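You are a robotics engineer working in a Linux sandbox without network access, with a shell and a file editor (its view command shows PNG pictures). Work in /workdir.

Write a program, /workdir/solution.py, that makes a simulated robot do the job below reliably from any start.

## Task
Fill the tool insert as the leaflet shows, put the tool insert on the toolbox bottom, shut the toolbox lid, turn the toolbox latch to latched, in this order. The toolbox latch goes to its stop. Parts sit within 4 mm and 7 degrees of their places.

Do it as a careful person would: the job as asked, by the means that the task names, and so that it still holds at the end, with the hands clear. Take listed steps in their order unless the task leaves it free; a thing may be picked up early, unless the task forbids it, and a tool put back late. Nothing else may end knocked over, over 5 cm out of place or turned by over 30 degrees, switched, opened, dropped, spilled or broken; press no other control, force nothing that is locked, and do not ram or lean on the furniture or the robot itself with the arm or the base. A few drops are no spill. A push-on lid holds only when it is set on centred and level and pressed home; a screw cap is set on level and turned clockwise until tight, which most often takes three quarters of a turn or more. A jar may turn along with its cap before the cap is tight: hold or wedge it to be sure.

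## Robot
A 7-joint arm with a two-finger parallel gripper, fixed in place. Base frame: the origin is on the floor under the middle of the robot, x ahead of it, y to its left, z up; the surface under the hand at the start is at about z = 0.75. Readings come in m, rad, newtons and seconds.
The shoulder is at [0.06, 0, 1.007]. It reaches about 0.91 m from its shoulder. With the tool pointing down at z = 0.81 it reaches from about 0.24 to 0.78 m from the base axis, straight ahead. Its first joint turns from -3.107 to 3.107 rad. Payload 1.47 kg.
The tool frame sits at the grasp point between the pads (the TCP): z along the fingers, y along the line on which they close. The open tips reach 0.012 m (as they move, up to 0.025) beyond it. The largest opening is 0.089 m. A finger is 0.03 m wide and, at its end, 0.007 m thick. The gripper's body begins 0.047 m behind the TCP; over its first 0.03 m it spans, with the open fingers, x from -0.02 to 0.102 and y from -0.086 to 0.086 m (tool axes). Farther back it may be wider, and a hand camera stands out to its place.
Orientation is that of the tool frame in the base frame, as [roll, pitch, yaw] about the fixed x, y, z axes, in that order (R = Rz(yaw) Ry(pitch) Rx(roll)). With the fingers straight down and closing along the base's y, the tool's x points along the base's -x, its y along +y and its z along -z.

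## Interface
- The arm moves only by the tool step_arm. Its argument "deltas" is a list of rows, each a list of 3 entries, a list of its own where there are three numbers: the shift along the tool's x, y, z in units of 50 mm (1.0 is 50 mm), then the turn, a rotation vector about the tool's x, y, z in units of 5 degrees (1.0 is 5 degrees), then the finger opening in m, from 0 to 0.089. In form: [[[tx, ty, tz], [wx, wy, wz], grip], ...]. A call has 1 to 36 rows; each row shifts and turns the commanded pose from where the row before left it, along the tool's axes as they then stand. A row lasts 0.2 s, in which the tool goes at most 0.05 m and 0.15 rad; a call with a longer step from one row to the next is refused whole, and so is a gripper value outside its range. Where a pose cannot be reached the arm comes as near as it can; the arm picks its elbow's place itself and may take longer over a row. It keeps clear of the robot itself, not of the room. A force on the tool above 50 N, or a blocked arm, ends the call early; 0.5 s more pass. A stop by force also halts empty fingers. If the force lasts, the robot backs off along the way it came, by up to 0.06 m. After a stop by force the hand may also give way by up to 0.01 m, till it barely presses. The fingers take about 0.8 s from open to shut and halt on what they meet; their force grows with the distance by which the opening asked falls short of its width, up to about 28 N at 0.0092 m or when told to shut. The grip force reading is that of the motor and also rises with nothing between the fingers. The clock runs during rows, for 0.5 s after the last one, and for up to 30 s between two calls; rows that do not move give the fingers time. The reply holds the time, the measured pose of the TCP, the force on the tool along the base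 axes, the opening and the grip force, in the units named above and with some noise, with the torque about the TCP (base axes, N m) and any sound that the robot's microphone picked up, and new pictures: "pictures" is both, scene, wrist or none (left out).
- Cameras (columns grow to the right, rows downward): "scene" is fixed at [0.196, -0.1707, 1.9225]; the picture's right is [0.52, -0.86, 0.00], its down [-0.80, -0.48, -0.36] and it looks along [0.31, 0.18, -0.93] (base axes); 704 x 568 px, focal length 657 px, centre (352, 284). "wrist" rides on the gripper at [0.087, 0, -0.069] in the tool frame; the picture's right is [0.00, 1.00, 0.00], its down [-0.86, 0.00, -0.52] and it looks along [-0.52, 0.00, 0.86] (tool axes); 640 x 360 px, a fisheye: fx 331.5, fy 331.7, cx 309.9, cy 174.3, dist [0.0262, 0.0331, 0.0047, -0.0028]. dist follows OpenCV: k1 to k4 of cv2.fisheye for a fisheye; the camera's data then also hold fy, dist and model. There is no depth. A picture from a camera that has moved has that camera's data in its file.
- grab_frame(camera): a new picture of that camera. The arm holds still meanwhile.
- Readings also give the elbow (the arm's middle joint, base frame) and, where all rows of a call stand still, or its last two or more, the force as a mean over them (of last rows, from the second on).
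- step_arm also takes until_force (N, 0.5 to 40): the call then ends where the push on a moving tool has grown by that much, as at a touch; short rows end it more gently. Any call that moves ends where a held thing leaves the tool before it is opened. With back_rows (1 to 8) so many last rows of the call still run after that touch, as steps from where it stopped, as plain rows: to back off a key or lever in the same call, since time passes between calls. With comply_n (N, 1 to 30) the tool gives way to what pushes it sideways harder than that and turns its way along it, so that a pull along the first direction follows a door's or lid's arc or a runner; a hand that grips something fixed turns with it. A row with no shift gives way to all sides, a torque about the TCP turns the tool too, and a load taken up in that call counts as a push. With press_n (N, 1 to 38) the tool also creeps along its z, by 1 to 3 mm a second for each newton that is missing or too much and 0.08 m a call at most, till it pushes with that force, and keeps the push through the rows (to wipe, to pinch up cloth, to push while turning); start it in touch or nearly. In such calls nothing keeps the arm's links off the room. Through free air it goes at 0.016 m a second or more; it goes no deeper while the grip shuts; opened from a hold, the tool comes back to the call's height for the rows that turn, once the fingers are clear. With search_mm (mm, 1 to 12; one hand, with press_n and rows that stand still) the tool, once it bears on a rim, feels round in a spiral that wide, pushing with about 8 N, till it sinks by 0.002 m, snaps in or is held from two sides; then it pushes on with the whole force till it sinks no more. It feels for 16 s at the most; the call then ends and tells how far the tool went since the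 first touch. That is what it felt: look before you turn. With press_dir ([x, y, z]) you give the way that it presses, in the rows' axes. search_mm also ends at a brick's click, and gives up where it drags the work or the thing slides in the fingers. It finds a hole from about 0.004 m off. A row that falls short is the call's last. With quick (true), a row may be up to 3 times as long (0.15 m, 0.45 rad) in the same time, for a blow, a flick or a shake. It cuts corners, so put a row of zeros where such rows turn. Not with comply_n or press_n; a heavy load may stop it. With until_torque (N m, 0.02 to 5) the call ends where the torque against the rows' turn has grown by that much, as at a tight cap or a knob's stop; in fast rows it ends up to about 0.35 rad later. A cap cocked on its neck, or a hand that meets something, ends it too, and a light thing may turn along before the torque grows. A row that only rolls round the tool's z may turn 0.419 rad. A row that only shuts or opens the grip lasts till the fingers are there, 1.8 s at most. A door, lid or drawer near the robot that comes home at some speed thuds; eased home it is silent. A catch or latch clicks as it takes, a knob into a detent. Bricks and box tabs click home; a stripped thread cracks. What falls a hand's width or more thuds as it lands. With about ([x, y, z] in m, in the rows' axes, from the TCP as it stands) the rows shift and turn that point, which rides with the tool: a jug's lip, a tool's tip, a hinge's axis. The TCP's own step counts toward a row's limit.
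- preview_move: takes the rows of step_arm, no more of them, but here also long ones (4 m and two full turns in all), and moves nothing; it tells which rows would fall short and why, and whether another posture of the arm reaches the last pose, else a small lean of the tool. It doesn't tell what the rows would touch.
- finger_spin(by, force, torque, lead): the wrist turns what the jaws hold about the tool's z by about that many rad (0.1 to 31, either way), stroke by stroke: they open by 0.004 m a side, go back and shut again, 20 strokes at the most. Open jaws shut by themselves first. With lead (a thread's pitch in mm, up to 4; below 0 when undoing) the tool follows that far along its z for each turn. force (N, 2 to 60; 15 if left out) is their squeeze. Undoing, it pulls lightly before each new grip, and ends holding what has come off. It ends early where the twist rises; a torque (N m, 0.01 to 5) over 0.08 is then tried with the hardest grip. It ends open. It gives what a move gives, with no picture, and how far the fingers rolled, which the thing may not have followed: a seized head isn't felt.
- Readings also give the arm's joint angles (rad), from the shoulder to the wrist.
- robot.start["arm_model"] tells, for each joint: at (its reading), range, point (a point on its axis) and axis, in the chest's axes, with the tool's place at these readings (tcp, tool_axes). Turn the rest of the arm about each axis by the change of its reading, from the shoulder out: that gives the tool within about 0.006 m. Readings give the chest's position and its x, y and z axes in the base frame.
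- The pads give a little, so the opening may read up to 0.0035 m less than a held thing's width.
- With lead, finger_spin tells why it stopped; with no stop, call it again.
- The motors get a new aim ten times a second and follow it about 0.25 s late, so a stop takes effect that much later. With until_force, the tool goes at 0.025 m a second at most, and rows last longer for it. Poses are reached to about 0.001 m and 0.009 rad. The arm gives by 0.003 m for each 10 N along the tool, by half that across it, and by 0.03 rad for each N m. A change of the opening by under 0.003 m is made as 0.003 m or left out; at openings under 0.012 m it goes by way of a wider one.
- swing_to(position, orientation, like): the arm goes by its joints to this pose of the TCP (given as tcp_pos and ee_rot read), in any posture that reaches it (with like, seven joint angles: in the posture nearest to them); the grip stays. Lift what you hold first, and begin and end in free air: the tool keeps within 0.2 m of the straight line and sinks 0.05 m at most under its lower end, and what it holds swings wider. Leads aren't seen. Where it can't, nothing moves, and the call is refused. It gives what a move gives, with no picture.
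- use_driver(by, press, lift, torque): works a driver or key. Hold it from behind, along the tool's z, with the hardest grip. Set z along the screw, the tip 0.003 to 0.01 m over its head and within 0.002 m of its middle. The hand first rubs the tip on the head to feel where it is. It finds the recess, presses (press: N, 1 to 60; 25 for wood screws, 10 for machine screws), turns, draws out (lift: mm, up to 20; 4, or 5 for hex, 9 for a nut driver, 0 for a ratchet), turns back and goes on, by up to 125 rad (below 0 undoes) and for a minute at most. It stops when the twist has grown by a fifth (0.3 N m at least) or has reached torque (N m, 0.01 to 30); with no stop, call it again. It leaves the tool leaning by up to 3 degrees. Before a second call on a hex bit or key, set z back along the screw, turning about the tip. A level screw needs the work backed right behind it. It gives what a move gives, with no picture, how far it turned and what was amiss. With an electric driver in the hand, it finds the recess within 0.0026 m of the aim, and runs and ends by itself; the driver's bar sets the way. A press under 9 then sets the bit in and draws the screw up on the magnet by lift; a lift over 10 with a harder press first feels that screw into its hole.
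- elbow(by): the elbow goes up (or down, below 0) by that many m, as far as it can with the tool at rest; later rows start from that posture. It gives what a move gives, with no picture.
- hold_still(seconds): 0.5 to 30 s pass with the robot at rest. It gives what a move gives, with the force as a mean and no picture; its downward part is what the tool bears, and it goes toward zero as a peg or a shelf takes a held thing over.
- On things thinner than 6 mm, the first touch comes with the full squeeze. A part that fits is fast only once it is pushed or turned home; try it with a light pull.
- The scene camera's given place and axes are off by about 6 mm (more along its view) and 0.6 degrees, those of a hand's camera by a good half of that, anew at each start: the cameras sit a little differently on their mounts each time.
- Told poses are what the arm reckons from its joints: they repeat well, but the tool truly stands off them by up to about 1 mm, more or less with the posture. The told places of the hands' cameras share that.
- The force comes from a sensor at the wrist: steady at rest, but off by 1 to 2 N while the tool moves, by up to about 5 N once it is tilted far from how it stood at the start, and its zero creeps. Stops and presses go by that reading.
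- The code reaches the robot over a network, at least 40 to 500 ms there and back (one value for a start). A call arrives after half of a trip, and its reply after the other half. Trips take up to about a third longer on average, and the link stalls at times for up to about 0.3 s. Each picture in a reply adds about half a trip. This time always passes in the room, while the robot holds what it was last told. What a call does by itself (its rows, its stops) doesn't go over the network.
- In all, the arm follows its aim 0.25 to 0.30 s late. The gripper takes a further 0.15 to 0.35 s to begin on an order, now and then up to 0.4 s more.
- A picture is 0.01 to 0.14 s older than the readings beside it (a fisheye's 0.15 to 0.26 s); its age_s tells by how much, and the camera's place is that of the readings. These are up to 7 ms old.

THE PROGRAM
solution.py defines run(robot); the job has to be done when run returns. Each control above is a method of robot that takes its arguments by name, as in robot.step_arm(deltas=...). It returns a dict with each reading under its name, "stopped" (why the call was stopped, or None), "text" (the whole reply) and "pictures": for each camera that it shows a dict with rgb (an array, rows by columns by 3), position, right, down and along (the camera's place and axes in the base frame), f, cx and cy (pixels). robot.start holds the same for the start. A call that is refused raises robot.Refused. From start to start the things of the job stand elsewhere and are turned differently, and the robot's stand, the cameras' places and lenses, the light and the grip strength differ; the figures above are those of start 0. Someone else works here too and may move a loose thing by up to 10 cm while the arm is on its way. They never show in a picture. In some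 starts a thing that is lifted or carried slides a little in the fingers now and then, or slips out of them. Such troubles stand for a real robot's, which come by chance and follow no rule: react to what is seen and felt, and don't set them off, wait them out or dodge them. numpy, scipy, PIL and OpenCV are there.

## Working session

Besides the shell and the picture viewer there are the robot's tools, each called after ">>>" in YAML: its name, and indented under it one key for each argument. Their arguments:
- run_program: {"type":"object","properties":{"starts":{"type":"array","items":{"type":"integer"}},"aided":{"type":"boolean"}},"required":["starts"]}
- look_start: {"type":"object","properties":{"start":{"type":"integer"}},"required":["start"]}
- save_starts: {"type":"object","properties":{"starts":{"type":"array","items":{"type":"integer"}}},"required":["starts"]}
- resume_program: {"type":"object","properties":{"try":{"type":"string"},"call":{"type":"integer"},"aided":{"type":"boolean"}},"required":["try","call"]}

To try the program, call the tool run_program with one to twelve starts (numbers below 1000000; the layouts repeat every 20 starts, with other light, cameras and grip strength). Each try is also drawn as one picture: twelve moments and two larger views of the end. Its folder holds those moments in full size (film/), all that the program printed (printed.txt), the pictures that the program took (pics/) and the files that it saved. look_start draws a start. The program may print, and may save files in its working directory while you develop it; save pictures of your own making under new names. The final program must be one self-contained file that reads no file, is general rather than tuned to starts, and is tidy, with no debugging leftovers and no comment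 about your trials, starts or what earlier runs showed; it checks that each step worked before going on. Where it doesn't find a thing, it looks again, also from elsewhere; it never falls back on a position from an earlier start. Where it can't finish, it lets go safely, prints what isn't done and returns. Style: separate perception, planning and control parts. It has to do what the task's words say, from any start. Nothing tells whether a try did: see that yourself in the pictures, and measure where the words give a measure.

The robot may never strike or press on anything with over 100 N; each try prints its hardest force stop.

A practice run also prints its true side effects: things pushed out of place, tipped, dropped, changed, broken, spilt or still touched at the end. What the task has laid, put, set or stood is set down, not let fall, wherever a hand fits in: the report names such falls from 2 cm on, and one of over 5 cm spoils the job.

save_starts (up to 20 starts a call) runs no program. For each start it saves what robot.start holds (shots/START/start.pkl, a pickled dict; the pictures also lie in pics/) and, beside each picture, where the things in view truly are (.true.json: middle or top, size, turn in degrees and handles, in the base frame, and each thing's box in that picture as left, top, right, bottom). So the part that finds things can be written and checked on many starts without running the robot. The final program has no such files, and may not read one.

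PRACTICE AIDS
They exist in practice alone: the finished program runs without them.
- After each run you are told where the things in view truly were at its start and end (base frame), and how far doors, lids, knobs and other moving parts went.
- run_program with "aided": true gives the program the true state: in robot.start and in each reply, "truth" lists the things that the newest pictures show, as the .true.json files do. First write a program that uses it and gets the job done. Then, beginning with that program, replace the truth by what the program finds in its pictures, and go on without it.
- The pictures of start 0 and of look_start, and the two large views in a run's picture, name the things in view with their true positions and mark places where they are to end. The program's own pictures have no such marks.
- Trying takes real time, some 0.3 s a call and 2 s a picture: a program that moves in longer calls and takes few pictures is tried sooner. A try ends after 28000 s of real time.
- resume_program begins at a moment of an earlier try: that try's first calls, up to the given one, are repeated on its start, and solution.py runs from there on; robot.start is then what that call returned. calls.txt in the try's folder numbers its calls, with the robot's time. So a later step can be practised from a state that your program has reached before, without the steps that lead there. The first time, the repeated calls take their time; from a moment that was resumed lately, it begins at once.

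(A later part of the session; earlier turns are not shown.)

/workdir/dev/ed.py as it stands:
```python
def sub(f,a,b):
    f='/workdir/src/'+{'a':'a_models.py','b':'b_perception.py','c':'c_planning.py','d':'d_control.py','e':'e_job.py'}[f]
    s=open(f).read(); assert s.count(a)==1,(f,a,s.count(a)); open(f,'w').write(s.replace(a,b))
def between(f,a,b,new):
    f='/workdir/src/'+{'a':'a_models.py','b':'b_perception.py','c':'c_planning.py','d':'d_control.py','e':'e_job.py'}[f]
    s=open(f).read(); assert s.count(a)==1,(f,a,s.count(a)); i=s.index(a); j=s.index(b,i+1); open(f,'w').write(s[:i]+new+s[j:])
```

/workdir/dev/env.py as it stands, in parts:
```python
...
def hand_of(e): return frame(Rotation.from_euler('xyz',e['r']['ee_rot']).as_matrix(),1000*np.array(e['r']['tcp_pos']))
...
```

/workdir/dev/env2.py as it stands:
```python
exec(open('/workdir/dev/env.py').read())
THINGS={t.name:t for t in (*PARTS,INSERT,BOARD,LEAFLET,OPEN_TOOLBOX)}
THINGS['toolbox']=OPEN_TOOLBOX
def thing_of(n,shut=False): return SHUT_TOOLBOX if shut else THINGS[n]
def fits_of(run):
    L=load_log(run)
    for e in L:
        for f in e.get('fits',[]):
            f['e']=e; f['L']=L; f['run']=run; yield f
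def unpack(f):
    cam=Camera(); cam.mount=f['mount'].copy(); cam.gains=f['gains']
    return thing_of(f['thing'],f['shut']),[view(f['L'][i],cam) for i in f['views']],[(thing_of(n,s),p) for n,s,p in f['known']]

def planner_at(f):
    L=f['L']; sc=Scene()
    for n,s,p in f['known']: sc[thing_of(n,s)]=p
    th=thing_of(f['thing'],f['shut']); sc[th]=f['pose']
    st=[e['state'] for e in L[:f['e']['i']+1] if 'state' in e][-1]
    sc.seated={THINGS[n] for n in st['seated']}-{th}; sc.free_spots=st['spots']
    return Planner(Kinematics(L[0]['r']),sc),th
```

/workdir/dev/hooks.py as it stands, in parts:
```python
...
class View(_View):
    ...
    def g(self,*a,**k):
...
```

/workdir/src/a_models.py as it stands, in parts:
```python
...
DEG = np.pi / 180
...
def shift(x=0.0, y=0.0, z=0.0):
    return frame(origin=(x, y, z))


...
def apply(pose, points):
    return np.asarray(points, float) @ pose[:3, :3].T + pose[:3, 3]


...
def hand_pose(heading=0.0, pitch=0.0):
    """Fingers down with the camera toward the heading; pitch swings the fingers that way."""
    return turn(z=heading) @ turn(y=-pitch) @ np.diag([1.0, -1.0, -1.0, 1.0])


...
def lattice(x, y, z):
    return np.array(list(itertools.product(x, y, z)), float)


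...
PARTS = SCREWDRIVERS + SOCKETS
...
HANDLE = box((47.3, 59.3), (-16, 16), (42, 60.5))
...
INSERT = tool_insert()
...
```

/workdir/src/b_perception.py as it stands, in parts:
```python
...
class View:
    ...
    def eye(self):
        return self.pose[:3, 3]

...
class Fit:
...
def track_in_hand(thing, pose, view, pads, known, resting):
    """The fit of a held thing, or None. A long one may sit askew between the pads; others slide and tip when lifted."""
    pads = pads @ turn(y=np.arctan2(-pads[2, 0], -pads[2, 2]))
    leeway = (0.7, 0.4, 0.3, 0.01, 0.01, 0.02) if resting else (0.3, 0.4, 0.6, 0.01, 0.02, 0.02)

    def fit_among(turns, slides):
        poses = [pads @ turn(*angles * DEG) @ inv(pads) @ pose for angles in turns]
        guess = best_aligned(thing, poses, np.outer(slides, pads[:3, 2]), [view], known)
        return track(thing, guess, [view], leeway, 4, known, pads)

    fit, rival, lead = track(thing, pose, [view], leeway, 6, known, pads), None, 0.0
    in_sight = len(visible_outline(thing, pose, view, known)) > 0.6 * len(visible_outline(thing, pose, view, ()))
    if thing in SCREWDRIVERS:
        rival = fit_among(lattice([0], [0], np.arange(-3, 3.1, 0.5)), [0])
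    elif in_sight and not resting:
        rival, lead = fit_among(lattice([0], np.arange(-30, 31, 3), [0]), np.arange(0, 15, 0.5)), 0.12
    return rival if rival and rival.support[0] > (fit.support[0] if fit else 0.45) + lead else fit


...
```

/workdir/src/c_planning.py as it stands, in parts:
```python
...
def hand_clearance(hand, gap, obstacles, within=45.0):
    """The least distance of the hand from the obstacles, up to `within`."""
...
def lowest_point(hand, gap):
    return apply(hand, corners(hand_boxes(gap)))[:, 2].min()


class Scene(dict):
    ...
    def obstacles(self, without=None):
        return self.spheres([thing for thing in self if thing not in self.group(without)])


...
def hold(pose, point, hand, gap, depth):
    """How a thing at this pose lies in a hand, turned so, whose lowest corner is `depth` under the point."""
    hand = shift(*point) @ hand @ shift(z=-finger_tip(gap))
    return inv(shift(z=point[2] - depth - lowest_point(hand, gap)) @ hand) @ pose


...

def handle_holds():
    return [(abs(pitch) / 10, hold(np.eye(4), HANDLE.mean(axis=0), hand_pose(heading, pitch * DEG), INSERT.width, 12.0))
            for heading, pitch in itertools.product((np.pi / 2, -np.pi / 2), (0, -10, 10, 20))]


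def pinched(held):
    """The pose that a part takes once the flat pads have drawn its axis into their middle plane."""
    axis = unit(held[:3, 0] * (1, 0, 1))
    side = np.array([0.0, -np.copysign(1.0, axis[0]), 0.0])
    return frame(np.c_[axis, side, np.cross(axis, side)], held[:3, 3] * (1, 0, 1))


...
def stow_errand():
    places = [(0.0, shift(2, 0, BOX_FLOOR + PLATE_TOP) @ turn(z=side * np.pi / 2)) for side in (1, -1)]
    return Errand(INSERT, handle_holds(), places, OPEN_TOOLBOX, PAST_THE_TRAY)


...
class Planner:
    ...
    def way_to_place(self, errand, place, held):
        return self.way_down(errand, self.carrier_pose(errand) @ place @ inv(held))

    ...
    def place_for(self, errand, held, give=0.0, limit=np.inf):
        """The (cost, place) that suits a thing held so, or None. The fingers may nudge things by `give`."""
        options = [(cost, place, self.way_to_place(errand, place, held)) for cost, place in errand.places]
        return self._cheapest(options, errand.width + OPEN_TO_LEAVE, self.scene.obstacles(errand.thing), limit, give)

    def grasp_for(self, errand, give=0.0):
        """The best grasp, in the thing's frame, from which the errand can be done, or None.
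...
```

```bash
cd /workdir && python - <<'E'
exec(open('/workdir/dev/ed.py').read())
between('c','def handle_holds():','def pinched(','''def handle_holds():
    """Holds on the insert's handle; a deep one leaves it room to slide."""
    return [(abs(pitch) / 10 + (21 - depth) / 3,
             hold(np.eye(4), HANDLE.mean(axis=0), hand_pose(heading, pitch * DEG), INSERT.width, depth))
            for heading, pitch, depth in itertools.product((np.pi / 2, -np.pi / 2), (0, -10, 10, 20), (21, 17, 12))]


''')
sub('b','''    elif in_sight and not resting:
''','''    elif thing is INSERT and not resting:
        rival = fit_among(lattice((-3, -1.5, 0, 1.5, 3), np.arange(-12, 13, 2), [0]), np.arange(0, 28, 0.7))
    elif in_sight and not resting:
''')
E
cat > dev/w10.py <<'E'
exec(open('/workdir/dev/env2.py').read())
import glob
seen=set(); o=[]
for r in sorted(glob.glob('/workdir/runs/02[346]_*')):
    lay=int(r.split('start')[1])%20
    if lay in seen: continue
    seen.add(lay)
    for f in fits_of(r[14:]):
        if f['who']=='keep_up_with' and f['thing']=='tool insert' and f['e']['tag'].startswith('take tool'):
            f['pose']=f['guess']; pl,_=planner_at(f); pl.scene.seated=set(PARTS); er=stow_errand(); g=pl.grasp_for(er)
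            if g is None: o.append((lay,'NONE')); break
            c,place=pl.place_for(er,inv(g)); way=pl.way_to_place(er,place,inv(g)); ob=pl.scene.obstacles(INSERT)
            o.append((lay,'p%d z%.0f c%.1f room%.1f'%(round(np.arcsin(g[2,0])/DEG),lowest_point(g,12),c,min(hand_clearance(h,16,ob) for h in way)))); break
print(sorted(o))
E
python dev/w10.py; cat > dev/w11.py <<'E'
exec(open('/workdir/dev/env2.py').read())
import glob,time
for r in sorted(glob.glob('/workdir/runs/02[3467]_*')):
    seen=set(); first=True
    for f in fits_of(r[14:]):
        if f['who']=='track_in_hand' and f['thing']=='tool insert' and f['leeway'][0]<0.5 and f['e']['i'] not in seen:
            seen.add(f['e']['i']); th,V,K=unpack(f); H=hand_of(f['e']); t0=time.time()
            fit=track_in_hand(th,f['guess'],V[0],H@shift(z=20),K,False); t=[t for t in f['e']['r']['truth'] if t['name']=='tool insert'][0]
            c=1000*np.array(t['centre']); p=fit.pose if fit else f['guess']
            d0=apply(f['guess'],(0,0,28.5))-c; d=apply(p,(0,0,28.5))-c; tilt=np.arccos(min(1,p[2,2]))/DEG
            if not fit or norm(d0)>3 or norm(d)>2.5 or abs(tilt-t['tilt'])>1.3: print(r[14:],f['e']['i'],fit and np.round(fit.support,2),'was',d0.round(1),'now',d.round(1),'tilt %.1f true'%tilt,t['tilt'],'%.1fs'%(time.time()-t0))
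E
python dev/w11.py
```

```text
[(0, 'p-10 z30 c0.0 room7.9'), (1, 'p-10 z30 c0.0 room7.9'), (2, 'p-10 z30 c0.0 room7.9'), (3, 'p-10 z30 c0.0 room7.9'), (4, 'p-10 z30 c0.0 room7.9'), (5, 'p-10 z30 c0.0 room7.9'), (6, 'p-10 z30 c0.0 room7.9'), (7, 'p-10 z30 c0.0 room7.9'), (8, 'p-10 z30 c0.0 room7.9'), (9, 'p-10 z30 c0.0 room7.9'), (10, 'p-10 z30 c0.0 room7.9'), (11, 'p-10 z30 c0.0 room7.9'), (12, 'p-10 z30 c0.0 room7.9'), (13, 'p-10 z30 c0.0 room7.9'), (14, 'p10 z39 c0.0 room3.4'), (15, 'p-10 z30 c0.0 room7.9'), (16, 'p-10 z30 c0.0 room7.9'), (17, 'p-10 z30 c0.0 room7.9'), (18, 'p-10 z30 c0.0 room7.9')]
023_start63 291 [0.81] was [ 2.5 -0.4  0.5] now [ 2.4 -0.6  0.7] tilt 0.4 true 0 1.4s
023_start63 293 [0.81] was [2.8 0.1 1.2] now [2.7 0.3 1.3] tilt 0.1 true 0 1.4s
023_start81 293 [0.78] was [1.2 1.1 5.3] now [-0.1  1.2 -0.8] tilt 2.5 true 1 1.5s
023_start81 295 [0.81] was [ 0.3  1.  -0. ] now [0.  0.9 0.4] tilt 0.3 true 2 1.4s
023_start90 290 [0.68] was [ 1.8 -1.1  0.4] now [ 0.5 -0.3 -0.7] tilt 2.8 true 0 1.5s
023_start90 292 [0.76] was [ 0.5 -1.1 -0.8] now [ 0.3 -1.2 -0.4] tilt 0.9 true 3 1.5s
023_start96 298 [0.8] was [ 0.6 -1.4  0.4] now [-0.5 -0.2  0. ] tilt 1.6 true 0 1.4s
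024_start115 351 [0.74] was [ 0.7 -1.1  5.1] now [ 0.6  0.  -1.6] tilt 2.4 true 1 1.5s
024_start88 307 [0.83] was [ 2.3 -1.5 -0.1] now [ 2.2 -1.4 -0.2] tilt 0.3 true 0 1.2s
024_start91 330 [0.68] was [0.9 0.3 3.7] now [-0.6 -0.2  1.2] tilt 1.4 true 0 1.4s
024_start95 312 [0.76] was [1.5 0.  0.6] now [0.1 0.6 0. ] tilt 2.1 true 0 1.6s
024_start95 314 [0.8] was [-0.2  0.3  0.1] now [-0.3  0.2  0.3] tilt 0.5 true 2 1.5s
024_start98 300 [0.81] was [-0.6 -0.1 11.8] now [-0.4 -0.   1.2] tilt 1.0 true 1 1.6s
026_start119 414 [0.83] was [ 0.1 -0.   8. ] now [-0.2  0.3  0.8] tilt 0.6 true 1 1.5s
026_start122 380 [0.79] was [-0.5  0.5  0.1] now [0.4 0.4 0.4] tilt 1.9 true 0 1.4s
026_start122 382 [0.78] was [-0.   0.4  0.2] now [0.4 0.8 0.4] tilt 0.2 true 2 1.4s
026_start126 392 [0.79] was [0.2 0.7 7.5] now [ 0.3  0.7 -0. ] tilt 0.1 true 1 1.7s
026_start134 315 [0.81] was [ 2.5 -1.2 -0. ] now [ 2.4 -1.3 -0.1] tilt 0.2 true 0 1.4s
026_start136 300 [0.75] was [1.4 0.6 0.8] now [0.1 0.5 0.3] tilt 2.1 true 0 1.4s
026_start136 302 [0.82] was [ 0.6  0.4 -0.2] now [0.4 0.4 0.1] tilt 0.3 true 2 1.4s
026_start87 321 [0.72] was [-0.4  0.2 -0.4] now [ 0.1 -0.7  0.9] tilt 1.9 true 0 1.3s
026_start87 323 [0.78] was [ 0.4 -1.   1.2] now [ 0.7 -1.1  1. ] tilt 0.7 true 2 1.2s
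026_start88 316 [0.77] was [ 2.4 -0.9  4.9] now [ 1.8 -1.7  1.3] tilt 1.3 true 1 1.2s
026_start88 318 [0.86] was [ 2.3 -1.8  2.9] now [ 2.6 -2.   0.6] tilt 0.4 true 1 1.2s
027_start147 415 [0.58] was [ 3.7 -3.  22.2] now [ 0.9 -0.6 -1.1] tilt 10.9 true 7 1.2s
027_start147 419 [0.7] was [-4.5  0.9 19.1] now [-1.4  0.1 -0.5] tilt 10.4 true 8 1.2s
027_start147 421 [0.64] was [-4.3  0.8 19.2] now [-1.2  0.2 -1.5] tilt 10.7 true 8 1.1s
027_start147 425 [0.61] was [-4.3  0.8 18.6] now [-1.4  0.2 -1.2] tilt 10.2 true 7 1.1s
027_start147 427 [0.59] was [-4.3  1.1 18.5] now [-1.8  0.6 -1.2] tilt 9.7 true 7 1.2s
027_start147 431 [0.67] was [-3.8  1.1 19.1] now [-1.3  0.6 -0.1] tilt 8.2 true 7 1.1s
027_start147 433 [0.65] was [-3.3  0.7 19. ] now [-0.7  0.3 -0.1] tilt 8.2 true 7 1.1s
027_start153 320 [0.68] was [ 0.5 -1.   3.2] now [-0.5  0.3  0.5] tilt 2.1 true 0 1.2s
```

```bash
cd /workdir; ls; wc -l src/*; grep -n "def track_in_hand" -A75 src/*.py | head -150
```

```text
__pycache__
dev
pics
runs
shots
solution.py
src
src_old
src_old2
src_old3
src_old4
src_old5
src_old6
src_old7
src_old8
src_old9
start0
v
   368 src/a_models.py
   523 src/b_perception.py
   588 src/c_planning.py
    87 src/d_control.py
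   505 src/e_job.py
  2071 total
src/b_perception.py:425:def track_in_hand(thing, pose, view, pads, known, resting):
src/b_perception.py-426-    """The fit of a held thing, or None. A long one may sit askew between the pads; others slide and tip when lifted."""
src/b_perception.py-427-    pads = pads @ turn(y=np.arctan2(-pads[2, 0], -pads[2, 2]))
src/b_perception.py-428-    leeway = (0.7, 0.4, 0.3, 0.01, 0.01, 0.02) if resting else (0.3, 0.4, 0.6, 0.01, 0.02, 0.02)
src/b_perception.py-429-
src/b_perception.py-430-    def fit_among(turns, slides):
src/b_perception.py-431-        poses = [pads @ turn(*angles * DEG) @ inv(pads) @ pose for angles in turns]
src/b_perception.py-432-        guess = best_aligned(thing, poses, np.outer(slides, pads[:3, 2]), [view], known)
src/b_perception.py-433-        return track(thing, guess, [view], leeway, 4, known, pads)
src/b_perception.py-434-
src/b_perception.py-435-    fit, rival, lead = track(thing, pose, [view], leeway, 6, known, pads), None, 0.0
src/b_perception.py-436-    in_sight = len(visible_outline(thing, pose, view, known)) > 0.6 * len(visible_outline(thing, pose, view, ()))
src/b_perception.py-437-    if thing in SCREWDRIVERS:
src/b_perception.py-438-        rival = fit_among(lattice([0], [0], np.arange(-3, 3.1, 0.5)), [0])
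src/b_perception.py-439-    elif thing is INSERT and not resting:
src/b_perception.py-440-        rival = fit_among(lattice((-3, -1.5, 0, 1.5, 3), np.arange(-12, 13, 2), [0]), np.arange(0, 28, 0.7))
src/b_perception.py-441-    elif in_sight and not resting:
src/b_perception.py-442-        rival, lead = fit_among(lattice([0], np.arange(-30, 31, 3), [0]), np.arange(0, 15, 0.5)), 0.12
src/b_perception.py-443-    return rival if rival and rival.support[0] > (fit.support[0] if fit else 0.45) + lead else fit
src/b_perception.py-444-
src/b_perception.py-445-
src/b_perception.py-446-def track_in_seat(part, seat, views, known):
src/b_perception.py-447-    """The fit of a part that is in or near its seat, or None. A thin shaft may be lost in the shadows there."""
src/b_perception.py-448-    in_depth, lies = wide_apart(showing(part, seat, views, known), seat[:3, 3]), not stands(seat)
src/b_perception.py-449-    leeway = (3, 3, 4 if in_depth else 0.5, 0, 0.03 * lies, 0.03 * lies)
src/b_perception.py-450-    fit = track(part, seat, views, leeway, 6, known, least=0.38 if lies else 0.45)
src/b_perception.py-451-    return fit if fit and np.mean(fit.support) >= (0.45 if lies else 0.5) else None
src/b_perception.py-452-
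src/b_perception.py-453-
src/b_perception.py-454-def guesses_for(part, views, area, known):
src/b_perception.py-455-    """The poses that the colours suggest most for each way and place to rest.
src/b_perception.py-456-
src/b_perception.py-457-    On the insert, whose own colours are like the parts', they count only if the views can tell the height.
src/b_perception.py-458-    """
src/b_perception.py-459-    on_insert = PLATE_TOP + 12 * (not part.is_socket)
src/b_perception.py-460-
src/b_perception.py-461-    def may_rest(pose, ground):
src/b_perception.py-462-        if ground == on_insert:
src/b_perception.py-463-            return (beyond(INSERT, pose[:3, 3], known) < 30
src/b_perception.py-464-                    and wide_apart(showing(part, pose, views, known), pose[:3, 3]))
src/b_perception.py-465-        return ground in grounds(pose[:3, 3], known)
src/b_perception.py-466-
src/b_perception.py-467-    for rest, ground in itertools.product(part.rests, (0.0, BOARD_TOP, on_insert)):
src/b_perception.py-468-        found = search(part, shift(z=ground) @ rest, views, area, 2.0 if part.is_socket else 2.5, known, 8)
src/b_perception.py-469-        for pose in [pose for score, pose in found if score > 0.15 and may_rest(pose, ground)][:3]:
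src/b_perception.py-470-            yield from (pose, end_for_end(part, pose))
src/b_perception.py-471-
src/b_perception.py-472-
src/b_perception.py-473-def detect(thing, views, area, known):
src/b_perception.py-474-    """The best fit of the thing anywhere in this area, or None."""
src/b_perception.py-475-    if isinstance(thing, Part):
src/b_perception.py-476-        guesses = guesses_for(thing, views, area, known)
src/b_perception.py-477-    else:
src/b_perception.py-478-        guesses = [pose for score, pose in search(thing, thing.rests[0], views, area, 5.0, known) if score > 0.15]
src/b_perception.py-479-    fits = filter(None, [locate(thing, pose, views, known) for pose in guesses])
src/b_perception.py-480-    return max((fit for fit in fits if np.mean(fit.support) > 0.62 and fit.colour > 0.2),
src/b_perception.py-481-               key=lambda fit: fit.score, default=None)
src/b_perception.py-482-
src/b_perception.py-483-
src/b_perception.py-484-def hex_evidence(socket, pose, view):
src/b_perception.py-485-    """How much better the hexagon than the square drive explains the opening in the socket's +x end."""
src/b_perception.py-486-    span = np.arange(-9, 9.1, 0.4)
src/b_perception.py-487-    face = lattice([0], span, span)
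src/b_perception.py-488-    face = face[norm(face, axis=1) < socket.width / 2 - 0.8]
src/b_perception.py-489-    centres = lattice([12.7], *[np.arange(-1.5, 1.6, 0.5)] * 2)
src/b_perception.py-490-    looks = tint(view.sample(view.project(apply(pose, centres[:, None] + face)))) * (1, 1, 0.2)
src/b_perception.py-491-    looks -= looks.mean(axis=1, keepdims=True)
src/b_perception.py-492-    looks /= norm(looks, axis=(1, 2), keepdims=True) + 1e-9
src/b_perception.py-493-
src/b_perception.py-494-    def explained(sides, across):
src/b_perception.py-495-        flats = np.roll(circle(8 * sides), 1, axis=1).reshape(sides, 8, 3)
src/b_perception.py-496-        shapes = np.tanh((across / 2 - (flats @ face.T).max(axis=0)) / 0.7)
src/b_perception.py-497-        return norm(unit(shapes - shapes.mean(axis=1, keepdims=True)) @ looks, axis=2).max()
src/b_perception.py-498-
src/b_perception.py-499-    return explained(6, socket.width - 5) - explained(4, SQUARE_DRIVE)
src/b_perception.py-500-
```

```bash
cd /workdir; cat dev/w11.py; cat dev/build.sh; cat dev/final.sh; cat dev/ed.py
```

```text
exec(open('/workdir/dev/env2.py').read())
import glob,time
for r in sorted(glob.glob('/workdir/runs/02[3467]_*')):
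    seen=set(); first=True
    for f in fits_of(r[14:]):
        if f['who']=='track_in_hand' and f['thing']=='tool insert' and f['leeway'][0]<0.5 and f['e']['i'] not in seen:
            seen.add(f['e']['i']); th,V,K=unpack(f); H=hand_of(f['e']); t0=time.time()
            fit=track_in_hand(th,f['guess'],V[0],H@shift(z=20),K,False); t=[t for t in f['e']['r']['truth'] if t['name']=='tool insert'][0]
            c=1000*np.array(t['centre']); p=fit.pose if fit else f['guess']
            d0=apply(f['guess'],(0,0,28.5))-c; d=apply(p,(0,0,28.5))-c; tilt=np.arccos(min(1,p[2,2]))/DEG
            if not fit or norm(d0)>3 or norm(d)>2.5 or abs(tilt-t['tilt'])>1.3: print(r[14:],f['e']['i'],fit and np.round(fit.support,2),'was',d0.round(1),'now',d.round(1),'tilt %.1f true'%tilt,t['tilt'],'%.1fs'%(time.time()-t0))
#!/bin/bash
# build.sh [extra.py] : dev build with recorder
cd /workdir; cat src/a_models.py src/b_perception.py src/c_planning.py src/d_control.py src/e_job.py dev/hooks.py "$@" dev/rec.py > solution.py; python -c "import solution"
#!/bin/bash
cd /workdir; cat src/a_models.py src/b_perception.py src/c_planning.py src/d_control.py src/e_job.py > solution.py; python -c "import solution"; awk 'length>120{print FNR": "length}' solution.py; md5sum solution.py
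def sub(f,a,b):
    f='/workdir/src/'+{'a':'a_models.py','b':'b_perception.py','c':'c_planning.py','d':'d_control.py','e':'e_job.py'}[f]
    s=open(f).read(); assert s.count(a)==1,(f,a,s.count(a)); open(f,'w').write(s.replace(a,b))
def between(f,a,b,new):
    f='/workdir/src/'+{'a':'a_models.py','b':'b_perception.py','c':'c_planning.py','d':'d_control.py','e':'e_job.py'}[f]
    s=open(f).read(); assert s.count(a)==1,(f,a,s.count(a)); i=s.index(a); j=s.index(b,i+1); open(f,'w').write(s[:i]+new+s[j:])
```

```bash
cd /workdir; cat src/e_job.py
```

```text
# ======================================================================================
# The job
# ======================================================================================

class Setback(Exception):
    """A step didn't work."""


class NoWay(Setback):
    """The arm has no way to a pose."""


class GaveUp(Exception):
    """A step didn't work however often it was tried."""


class Worker:
    """The robot's skills: it travels, finds things, and takes and puts them."""

    def __init__(self, robot):
        self.arm, self.camera, self.scene = Arm(robot), Camera(), Scene()
        self.kinematics = Kinematics(robot.start)
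        self.planner = Planner(self.kinematics, self.scene)
        self.errand = None      # the errand of the thing in the hand
        self.held = None        # that thing's pose in the hand
        self.missed = {}        # for a thing, the ways along which it has just been looked at in vain

    @property
    def carried(self):
        return self.errand and self.errand.thing

    def on_table(self, bearing, radius):
        return (self.kinematics.shoulder + apply(turn(z=bearing), (radius, 0, 0))) * (1, 1, 0) + TABLE * UP

    # ---- Travelling

    def feel_load(self):
        """Note where the thing in the hand now is, or that it has slipped out."""
        thing = self.carried
        if thing:
            pose = self.arm.pose @ self.held
            self.scene.place(thing, pose)
            if self.arm.gap < 0.45 * self.errand.width:
                self.errand = None
                self.scene.place(thing, shift(*pose[:2, 3]) @ turn(z=heading_of(pose)) @ thing.rests[0])
                raise Setback(f"the {thing.name} slipped out of the fingers")

    def move(self, *poses, **options):
        arrived = self.arm.move(*poses, **options)
        self.feel_load()
        if not arrived:
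            raise Setback("the hand was stopped on its way")

    def lower(self, *poses, step=3.0):
        self.move(*poses, step=step, turn_step=1.5 * DEG, until_force=5)

    def swing(self, hand, joints, halvings=2):
        start = self.arm.joints
        arrived = self.arm.swing(hand, joints)
        self.feel_load()
        if not arrived:
            if self.arm.stopped:
                raise Setback("the arm was stopped on its way")
            if not halvings:
                raise NoWay("the arm couldn't swing over")
            middle = (start + joints) / 2
            self.swing(self.kinematics.forward(middle)[0], middle, halvings - 1)
            self.swing(hand, joints, halvings - 1)

    def travel(self, hand, joints):
        if joints is None:
            raise NoWay("the place is out of reach")
        route = self.planner.route(self.arm.joints, joints, self.arm.gap, self.carried)
        if self.carried is INSERT:
            poses = self.planner.level_carry(self.arm.joints, route, self.held)
            self.move(*poses[:-1], hand, step=14, turn_step=4 * DEG, until_force=10)
            return
        for stop in route:
            self.swing(hand if stop is joints else self.kinematics.forward(stop)[0], stop)

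    def back_off(self):
        """Come free after a setback: open what holds nothing, and go up."""
        if not self.carried:
            self.arm.fingers(max(self.arm.opening, min(self.arm.gap + 8, 89)))
        if self.arm.aim[2, 2] > -np.cos(45 * DEG):
            self.arm.move(drawn_back(self.arm.aim), step=5.0, until_force=10)
        lift = TABLE + 90 - lowest_point(self.arm.aim, self.arm.gap)
        if lift > 0:
            self.arm.move(shift(z=lift) @ self.arm.aim, step=5.0, until_force=10)

    # ---- Finding things

    def look(self):
        view = View(self.arm.look(), self.camera, self.arm.pose, self.arm.gap)
        self.feel_load()
        return view

    def look_at(self, target, distance, heading, pitches, shunned=()):
        """A view of the target from about this side, or None if there is no safe one."""
        found = self.planner.viewpoint(target, distance, heading, pitches, self.arm.gap, self.carried, shunned)
        try:
            self.travel(*found or (None, None))
        except NoWay:
            return None
        return self.look()

    def views_of(self, plans, shunned=()):
        """The views that these (target, distance, heading, pitches) give, each along another way."""
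        views = []
        for plan in plans:
            views += filter(None, [self.look_at(*plan, [*shunned, *(view.way for view in views)])])
        return views

    def close_views(self, thing):
        return self.views_of(self.planner.close_looks(thing), self.missed.get(thing, ()))

    def sight(self, thing, views, target, span=130):
        """Find the thing in the views: where it was last seen, else up to `span` from the target."""
        fit = locate(thing, self.scene[thing], views, self.scene.known(thing)) if thing in self.scene else None
        if views and (fit is None or np.mean(fit.support) < 0.72 or fit.colour < 0.2):
            found = detect(thing, views, square_around(target, span), self.scene.known(*self.scene.group(thing)))
            fit = max(filter(None, (fit, found)), key=lambda fit: fit.score, default=None)
        if fit:
            self.scene.place(thing, fit.pose)
        return fit is not None

    def sight_neighbours(self, thing, views):
        """Find the loose parts that were last seen near the thing, and those of its kind not yet seen."""
        target = self.scene[thing][:3, 3]
        for part in PARTS:
            if part in self.scene:
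                may_be_near = norm(self.scene[part][:3, 3] - target) < 120
            else:
                may_be_near = part.is_socket == thing.is_socket
            if may_be_near and part not in (thing, self.carried, *self.scene.seated):
                self.sight(part, views, target)

    def measure(self, thing):
        """Fit the thing in two close views, and anew if they were badly aimed. Returns the views, or None."""
        for _ in range(3):
            expected, views = self.scene[thing], self.close_views(thing)
            missed = self.missed.pop(thing, [])
            if not self.sight(thing, views, expected[:3, 3]):
                self.missed[thing] = missed[-2:] + [view.way for view in views]
                return None
            distance, angle = apart(expected, self.scene[thing])
            if distance < 25 and np.sin(angle) < 0.4:
                break
        self.sight_neighbours(thing, views)
        return views

    def find(self, thing):
        """Measure the thing where it was last seen; failing that, look for it round there and all over the table."""
        views = thing in self.scene and self.measure(thing)
        last = self.scene[thing if thing in self.scene else INSERT][:3, 3]
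        targets = [self.on_table(bearing * DEG, radius) for bearing in range(-100, 76, 25) for radius in (420, 660)]
        distance = 300 if isinstance(thing, Part) else 450
        for target in [last, *sorted(targets, key=lambda target: norm(target - last))]:
            if not views:
                view = self.look_at(target, distance, self.kinematics.bearing(target), (15, 31, 45))
                views = view and self.sight(thing, [view], target, 0.8 * distance) and self.measure(thing)
        if not views:
            raise Setback(f"the {thing.name} can't be found")
        return views

    def keep_up_with(self, thing, view, least=0.5, clear=0.7):
        """Correct the thing's pose by a view on the way to it. Only a fit with clear support may move it far."""
        pose, known = self.scene[thing], self.scene.known(thing)
        fit = track(thing, pose, [view], (3, 3, 0, 0, 0, 0.05 * (not stands(pose))), 6, known, least=least)
        if fit is None and showing(thing, pose, [view], known):
            raise Setback(f"the {thing.name} isn't where it was")
        if fit and (fit.support[0] > clear or apart(pose, fit.pose)[0] < 1.2):
            self.scene.place(thing, fit.pose)

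    # ---- Taking and putting

    def take(self, errand, grasp):
        thing = errand.thing
        self.scene.seated.discard(thing)
        self.arm.fingers(errand.width + OPEN_TO_TAKE)
        way = self.planner.way_to_grasp(errand, grasp)
        self.travel(way[0], self.planner.posture(way, self.scene.obstacles(thing)))
        for stage, step in ((1, 4.0), (2, 1.5)):
            self.keep_up_with(thing, self.look())
            self.lower(self.planner.way_to_grasp(errand, grasp)[stage], step=step)
        self.arm.fingers(0)
        if not errand.width - 5.5 < self.arm.gap < errand.width + 2:
            raise Setback(f"the fingers didn't get hold of the {thing.name}")
        self.errand, self.held = errand, inv(self.arm.pose) @ self.scene[thing]
        if thing is not INSERT and not errand.by_the_ends:
            self.held = pinched(self.held)
        self.check_hold(self.look(), resting=True)
        self.move(*self.planner.way_down(errand, self.arm.aim)[-2::-1], step=6.0)

    def check_hold(self, view, resting=False):
        """See how the thing now lies in the fingers."""
        thing = self.carried
        pads = self.arm.pose @ shift(z=finger_tip(self.errand.width) - 5)
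        fit = track_in_hand(thing, self.scene[thing], view, pads, self.scene.known(thing), resting)
        if fit:
            self.held = inv(self.arm.pose) @ fit.pose
            self.feel_load()

    def put(self):
        errand, thing = self.errand, self.carried
        found = (self.planner.place_for(errand, self.held)
                 or self.planner.place_for(errand, self.held, give=2.0 if errand.carrier else 12.0))
        if found is None:
            raise Setback(f"the {thing.name} can't be put in its place as it is held")
        way = self.planner.way_to_place(errand, found[1], self.held)
        self.travel(way[0], self.planner.posture(way, self.scene.obstacles(thing)))
        for stage in (0, 1):
            if stage:
                self.lower(way[1], step=4.0)
            view = self.look()
            self.check_hold(view)
            if errand.carrier:
                self.keep_up_with(errand.carrier, view)
            way = self.planner.way_to_place(errand, found[1], self.held)
        self.lower(*way[1:-1], shift(z=13) @ way[-1], step=1.5)
        self.set_down(way[-1])
        place = self.planner.carrier_pose(errand) @ found[1]
        if errand.carrier and thing.is_socket:
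            self.work_onto_peg(place)
        self.let_go()
        self.scene.place(thing, place)
        self.move(*way[-2::-1], step=6.0)

    def set_down(self, hand):
        """Go the last stretch by touch."""
        aim = shift(*0.7 * self.arm.lag(self.held[:3, 3])) @ hand
        self.arm.move(shift(z=12.5) @ aim, shift(z=-3) @ aim, step=0.6, until_force=3.5)
        self.feel_load()

    def work_onto_peg(self, place):
        """After an early touch, see whether the socket has slid in the fingers; if not, feel round for the peg."""
        socket, limit = self.carried, place[2, 3] + 5
        if self.scene[socket][2, 3] > limit:
            self.check_hold(self.look())
        if self.scene[socket][2, 3] > limit:
            sunk = self.arm.feel_for_hole(3, 8)
            self.feel_load()
            if self.scene[socket][2, 3] > limit and sunk < PEG_HEIGHT - 4:
                raise Setback(f"the {socket.name} didn't go down over its peg")

    def let_go(self):
        self.arm.fingers(self.errand.width + OPEN_TO_LEAVE)
        self.errand = None

    def deliver(self):
        """Put the thing in the hand in its place. After a setback, look anew, but never tilt the insert for it."""
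        for tries_left in (2, 1, 0):
            try:
                return self.put()
            except Setback as setback:
                if not (self.carried and tries_left) or self.errand.carrier is OPEN_TOOLBOX:
                    raise
                print("Setback:", setback)
                self.back_off()
                if self.errand.carrier:
                    self.find(self.errand.carrier)

    def put_aside(self, taken_from):
        """Put the thing in the hand on a free spot, the insert back; failing that, down where it is."""
        thing = self.carried
        self.back_off()
        self.errand = (Errand(INSERT, [], [(0.0, taken_from)], None, STRAIGHT_DOWN) if thing is INSERT
                       else self.planner.table_errand(thing, [], thing.rests, self.errand.by_the_ends))
        try:
            self.deliver()
        finally:
            if self.carried:
                self.arm.move(shift(z=TABLE - lowest_point(self.arm.aim, self.arm.gap)) @ self.arm.aim,
                              step=2.0, until_force=3.5)
                self.feel_load()
                self.let_go()

    def do_errand(self, errands):
        """Do the first of the errands for which there is a grasp. It ends with the hand empty."""
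        errand, grasp = self.planner.first_doable(errands)
        if errand is None:
            raise Setback("the fingers have no room")
        taken_from = self.scene[errand.thing]
        try:
            self.take(errand, grasp)
            self.deliver()
        finally:
            if self.carried:
                self.put_aside(taken_from)

    # ---- Moving what is hinged to the toolbox; the ways are given in its frame

    def begin_at(self, toolbox, way):
        """Go to the beginning of the way in a posture that allows all of it."""
        poses = [self.scene[toolbox] @ hand for hand in way]
        for joints in self.planner.easy_postures(poses, self.scene.obstacles(toolbox)):
            self.travel(poses[0], joints)
            if self.arm.can_follow(poses[::len(poses) // 35 + 1][1:] + poses[-1:]):
                self.keep_up_with(toolbox, self.look(), least=0.35, clear=0.78)
                return
        raise Setback("the arm has no posture for this move")

    def along(self, toolbox, way, **options):
        self.move(*(self.scene[toolbox] @ hand for hand in way), **options)

    def lead(self, toolbox, way, squeezed):
        """Pinch what is at the way's start, lead it along if it is there, and draw back."""
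        self.arm.fingers(OPEN_AT_TOOLBOX)
        self.begin_at(toolbox, [drawn_back(way[0]), *way, drawn_back(way[-1])])
        try:
            self.along(toolbox, way[:1], step=3.0, until_force=5)
            self.arm.fingers(squeezed)
            if self.arm.gap > squeezed + 1:
                self.along(toolbox, way[1:])
        finally:
            self.arm.fingers(OPEN_AT_TOOLBOX)
            self.arm.move(drawn_back(self.arm.aim), step=8.0)


class Job(Worker):
    """The task's steps, each with its check."""

    def attempt(self, step, *things, tries):
        """Repeat a step until it tells that it is done."""
        trouble = "its check failed"
        for _ in range(tries):
            try:
                if step(*things):
                    return
            except (Setback, self.arm.robot.Refused) as setback:
                trouble = setback
                print("Setback:", setback)
                self.back_off()
        raise GaveUp(trouble)

    def survey(self):
        """Look over the table from high up until the insert and the toolbox are found. Returns the views."""
        shots = []
        for bearings in ((30, -5, -40, -70), (-105, 65), (100, -140)):
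            for bearing in np.array(bearings) * DEG:
                self.travel(*self.planner.viewpoint(self.on_table(bearing, 560), 470, bearing, [31], self.arm.gap)
                            or (None, None))
                shots.append((self.arm.look(), self.camera, self.arm.pose, self.arm.gap))
            self.camera.balance([shot[0] for shot in shots[:3]])
            views, area = [View(*shot) for shot in shots], square_around(self.kinematics.shoulder, 900)
            self.scene.clear()
            for thing, cell in ((OPEN_TOOLBOX, 8), (LEAFLET, 8), (INSERT, 4), (BOARD, 4)):
                score, pose = search(thing, thing.rests[0], views, area, cell, self.scene.known())[0]
                if score > 0.5:
                    self.scene[thing] = pose
            if INSERT in self.scene and OPEN_TOOLBOX in self.scene:
                return views
        raise Setback("the tool insert and the open toolbox can't both be found")

    def learn_camera_mount(self):
        """Calibrate the camera by views of the insert from above and from four sides."""
        target = self.scene[INSERT][:3, 3]
        view = self.look_at(target, 300, self.kinematics.bearing(target), (31, 20))
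        score, pose = search(INSERT, INSERT.rests[0], [view], square_around(target, 150), 3)[0] if view else (0, None)
        if score < 0.4:
            raise Setback("the tool insert isn't where it was")
        self.scene[INSERT] = pose
        views = [self.look_at(apply(pose, (60, 0, 0)), 190, heading_of(pose) + side * DEG, (15, 0, 25))
                 for side in (-90, 0, 90, 180)]
        pose = calibrate(self.camera, INSERT, pose, [view, *filter(None, views)])
        if pose is None:
            raise Setback("the views of the tool insert don't agree")
        self.scene[INSERT] = pose

    def take_stock(self):
        """Note where the things are, and where the table is free."""
        overview = self.survey()
        self.learn_camera_mount()
        for part in SCREWDRIVERS:
            self.sight(part, overview, self.on_table(-40 * DEG, 520), 480)
        if BOARD in self.scene:
            target, views = self.scene[BOARD][:3, 3], self.close_views(BOARD)
            for thing in (BOARD, *SOCKETS):
                self.sight(thing, views, target)
        spots = [self.on_table(bearing * DEG, radius) for bearing in range(-75, 61, 5) for radius in (420, 480, 540)]
        self.scene.free_spots = bare_table(overview, spots)
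        return True

    def note_seat(self, part):
        """Tell whether the part was last seen in its seat, and note it."""
        distance, angle = apart(self.scene[part], self.scene[INSERT] @ part.seat)
        if distance < (2.7 if part.is_socket else 3.2) and angle < 5 * DEG:
            self.scene.seated.add(part)
        return part in self.scene.seated

    def check_seat(self, part, views):
        """Tell whether the views show the part in its seat, and note it."""
        self.scene.seated.discard(part)
        fit = track_in_seat(part, self.scene[INSERT] @ part.seat, views, self.scene.known(part))
        if fit:
            self.scene[part] = fit.pose
        return fit is not None and self.note_seat(part)

    def is_found_in_seat(self, part):
        """Find the part, wherever it is. Tell whether that is in its seat, and note it."""
        views = self.find(part)
        if part.is_socket:
            self.scene[part] = hex_first(part, self.scene[part], views)
        if not self.scene.on_insert(part):
            return False
        self.keep_up_with(INSERT, views[-1])
        return self.note_seat(part)

    def seat(self, part):
        """Bring the part into its seat, or one step nearer to it. Tells whether it is seated."""
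        if self.is_found_in_seat(part):
            return True
        self.do_errand(self.planner.errands_for(part))
        if apart(self.scene[part], self.scene[INSERT] @ part.seat)[0] > 15:
            return False
        view = self.look()
        self.keep_up_with(INSERT, view)
        return self.check_seat(part, [view])

    def fill_insert(self):
        """Seat the parts, then any that had to make room for another, and check them all."""
        for part in PARTS * 2:
            if part not in self.scene.seated:
                self.attempt(self.seat, part, tries=12)
        views = self.find(INSERT)
        for part in SCREWDRIVERS:
            self.check_seat(part, views)
        views = self.views_of(self.planner.looks_at_pegs())
        self.sight(INSERT, views, self.scene[INSERT][:3, 3], 40)
        for part in SOCKETS:
            self.check_seat(part, views)
        return all(part in self.scene.seated or self.is_found_in_seat(part) for part in PARTS)

    def insert_is_stowed(self):
        return norm(apply(inv(self.scene[OPEN_TOOLBOX]), self.scene[INSERT][:3, 3])[:2]) < 8

    def parts_stayed_seated(self):
        """Look down into the toolbox from several sides, until each part has shown in its seat."""
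        unseen, target = PARTS, self.scene[INSERT][:3, 3]
        for side in (0, 90, -90, 45, -45):
            view = self.look_at(target, 260, heading_of(self.scene[OPEN_TOOLBOX]) + side * DEG, (31, 25, 38))
            if view and self.sight(INSERT, [view], target, 40):
                unseen = [part for part in unseen if not self.check_seat(part, [view])]
            if not unseen:
                return True
        return False

    def stow_insert(self):
        self.find(OPEN_TOOLBOX)
        if not self.insert_is_stowed():
            self.attempt(self.fill_insert, tries=2)
            self.do_errand([stow_errand()])
        return self.parts_stayed_seated() and self.insert_is_stowed()

    def lid_is_shut(self):
        """Measure the toolbox as a shut one; if it doesn't look so, note it as open again."""
        self.scene[SHUT_TOOLBOX] = self.scene.pop(OPEN_TOOLBOX)
        if not self.measure(SHUT_TOOLBOX):
            self.scene[OPEN_TOOLBOX] = self.scene.pop(SHUT_TOOLBOX)
        return SHUT_TOOLBOX in self.scene

    def shut_lid(self):
        self.find(OPEN_TOOLBOX)
        try:
            self.lead(OPEN_TOOLBOX, lid_arc(), 31)
        except Setback as setback:
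            print("Setback:", setback)
        self.arm.heard = ""
        return self.lid_is_shut()

    def push_latch_up(self):
        way = latch_push()
        self.arm.fingers(0)
        self.begin_at(SHUT_TOOLBOX, way)
        self.along(SHUT_TOOLBOX, way[1:2], step=6.0, until_force=8)
        self.along(SHUT_TOOLBOX, way[2:-1], step=2.0)
        self.along(SHUT_TOOLBOX, way[-1:], step=8.0)

    def is_latched(self):
        views = self.find(SHUT_TOOLBOX)
        return "click" in self.arm.heard and tab_is_covered(self.scene[SHUT_TOOLBOX], views)

    def turn_latch(self):
        if self.is_latched():
            return True
        self.lead(SHUT_TOOLBOX, latch_lift(), 33)
        self.push_latch_up()
        self.lead(SHUT_TOOLBOX, latch_twist(), 30)
        return self.is_latched()

    def run(self):
        steps = {"finding the things": self.take_stock, "filling the tool insert": self.fill_insert,
                 "putting the insert into the toolbox": self.stow_insert,
                 "shutting the lid": self.shut_lid, "latching the toolbox": self.turn_latch}
        for index, step in enumerate(steps.values()):
            try:
                self.attempt(step, tries=3)
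            except GaveUp as trouble:
                print(f"Not done: {', '.join(list(steps)[index:])} ({trouble}).")
                return
        print("Done.")


def run(robot):
    Job(robot).run()
```

```bash
cd /workdir; cat src/d_control.py
```

```text
# ======================================================================================
# Control
# ======================================================================================

class Arm:
    """Moves the hand and keeps the latest readings."""
    MAX_ROWS = 36

    def __init__(self, robot):
        self.robot = robot
        self.heard = ""
        self._read(robot.start)
        self.aim = self.pose
        self.opening = min(self.gap, 89.0)

    def _read(self, reply):
        rotation = Rotation.from_euler("xyz", reply["ee_rot"]).as_matrix()
        self.pose = frame(rotation, 1000 * np.array(reply["tcp_pos"]))
        self.joints = np.array(reply["joint angles"])
        self.gap = 1000 * reply["finger_gap"]
        self.stopped = reply["stopped"]
        self.heard += str(reply.get("heard", ""))
        return reply

    def _row(self, step=np.eye(4)):
        return [(step[:3, 3] / 50).tolist(), (turn_vector(step) / (5 * DEG)).tolist(), self.opening / 1000]

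    def _rows(self, poses):
        return [self._row(inv(a) @ b) for a, b in zip(poses, poses[1:])]

    def _send(self, rows, pictures="none", **options):
        return self._read(self.robot.step_arm(deltas=rows, pictures=pictures, **options))

    def can_follow(self, poses):
        """Whether the robot expects to get through these poses from where it is."""
        return "every row is in reach" in self.robot.preview_move(deltas=self._rows([self.aim, *poses]))["text"]

    def move(self, *poses, step=20.0, turn_step=5 * DEG, **options):
        """Go straight through the poses, at most `step` a row. Tells whether the hand got there."""
        points = [self.aim]
        for pose in poses:
            start = points[-1]
            way, twist = pose[:3, 3] - start[:3, 3], turn_vector(inv(start) @ pose)
            count = max(1, int(np.ceil(max(norm(way) / step, norm(twist) / turn_step) - 1e-6)))
            points += [shift(*way * i / count) @ start @ turn(*twist * i / count) for i in range(1, count + 1)]
        for first in range(0, len(points) - 1, self.MAX_ROWS):
            stretch = points[first:first + self.MAX_ROWS + 1]
            self._send(self._rows(stretch), **options)
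            off = inv(stretch[-1]) @ self.pose
            if self.stopped or norm(off[:3, 3]) > 6 or norm(turn_vector(off)) > 4 * DEG:
                self.aim = self.pose
                return False
            self.aim = stretch[-1]
        return True

    def lag(self, point):
        """By how much this point of the hand is short of its aim, along the table."""
        return (apply(self.aim, point) - apply(self.pose, point)) * (1, 1, 0)

    def feel_for_hole(self, radius, force):
        """Press straight down and feel round until what the hand holds sinks. Returns how far it sank."""
        height = self.pose[2, 3]
        self._send([self._row()] * 5, press_n=force, search_mm=radius, press_dir=(-self.aim[2, :3]).tolist())
        self.aim = self.pose
        return height - self.pose[2, 3]

    def swing(self, pose, joints):
        """Go by the joints to this pose in this posture. Tells whether the hand got there."""
        try:
            self._read(self.robot.swing_to(position=(pose[:3, 3] / 1000).tolist(),
                                           orientation=Rotation.from_matrix(pose[:3, :3]).as_euler("xyz").tolist(),
                                           like=joints.tolist()))
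        except self.robot.Refused:
            return False
        arrived = not self.stopped and norm((self.pose - pose)[:3, 3]) < 8
        self.aim = pose if arrived else self.pose
        return arrived

    def fingers(self, opening):
        self.opening = float(opening)
        self._send([self._row()] * 4)

    def look(self):
        """A picture of the wrist camera with the hand at rest."""
        return self._send([self._row()] * 3, pictures="wrist")["pictures"]["wrist"]
```

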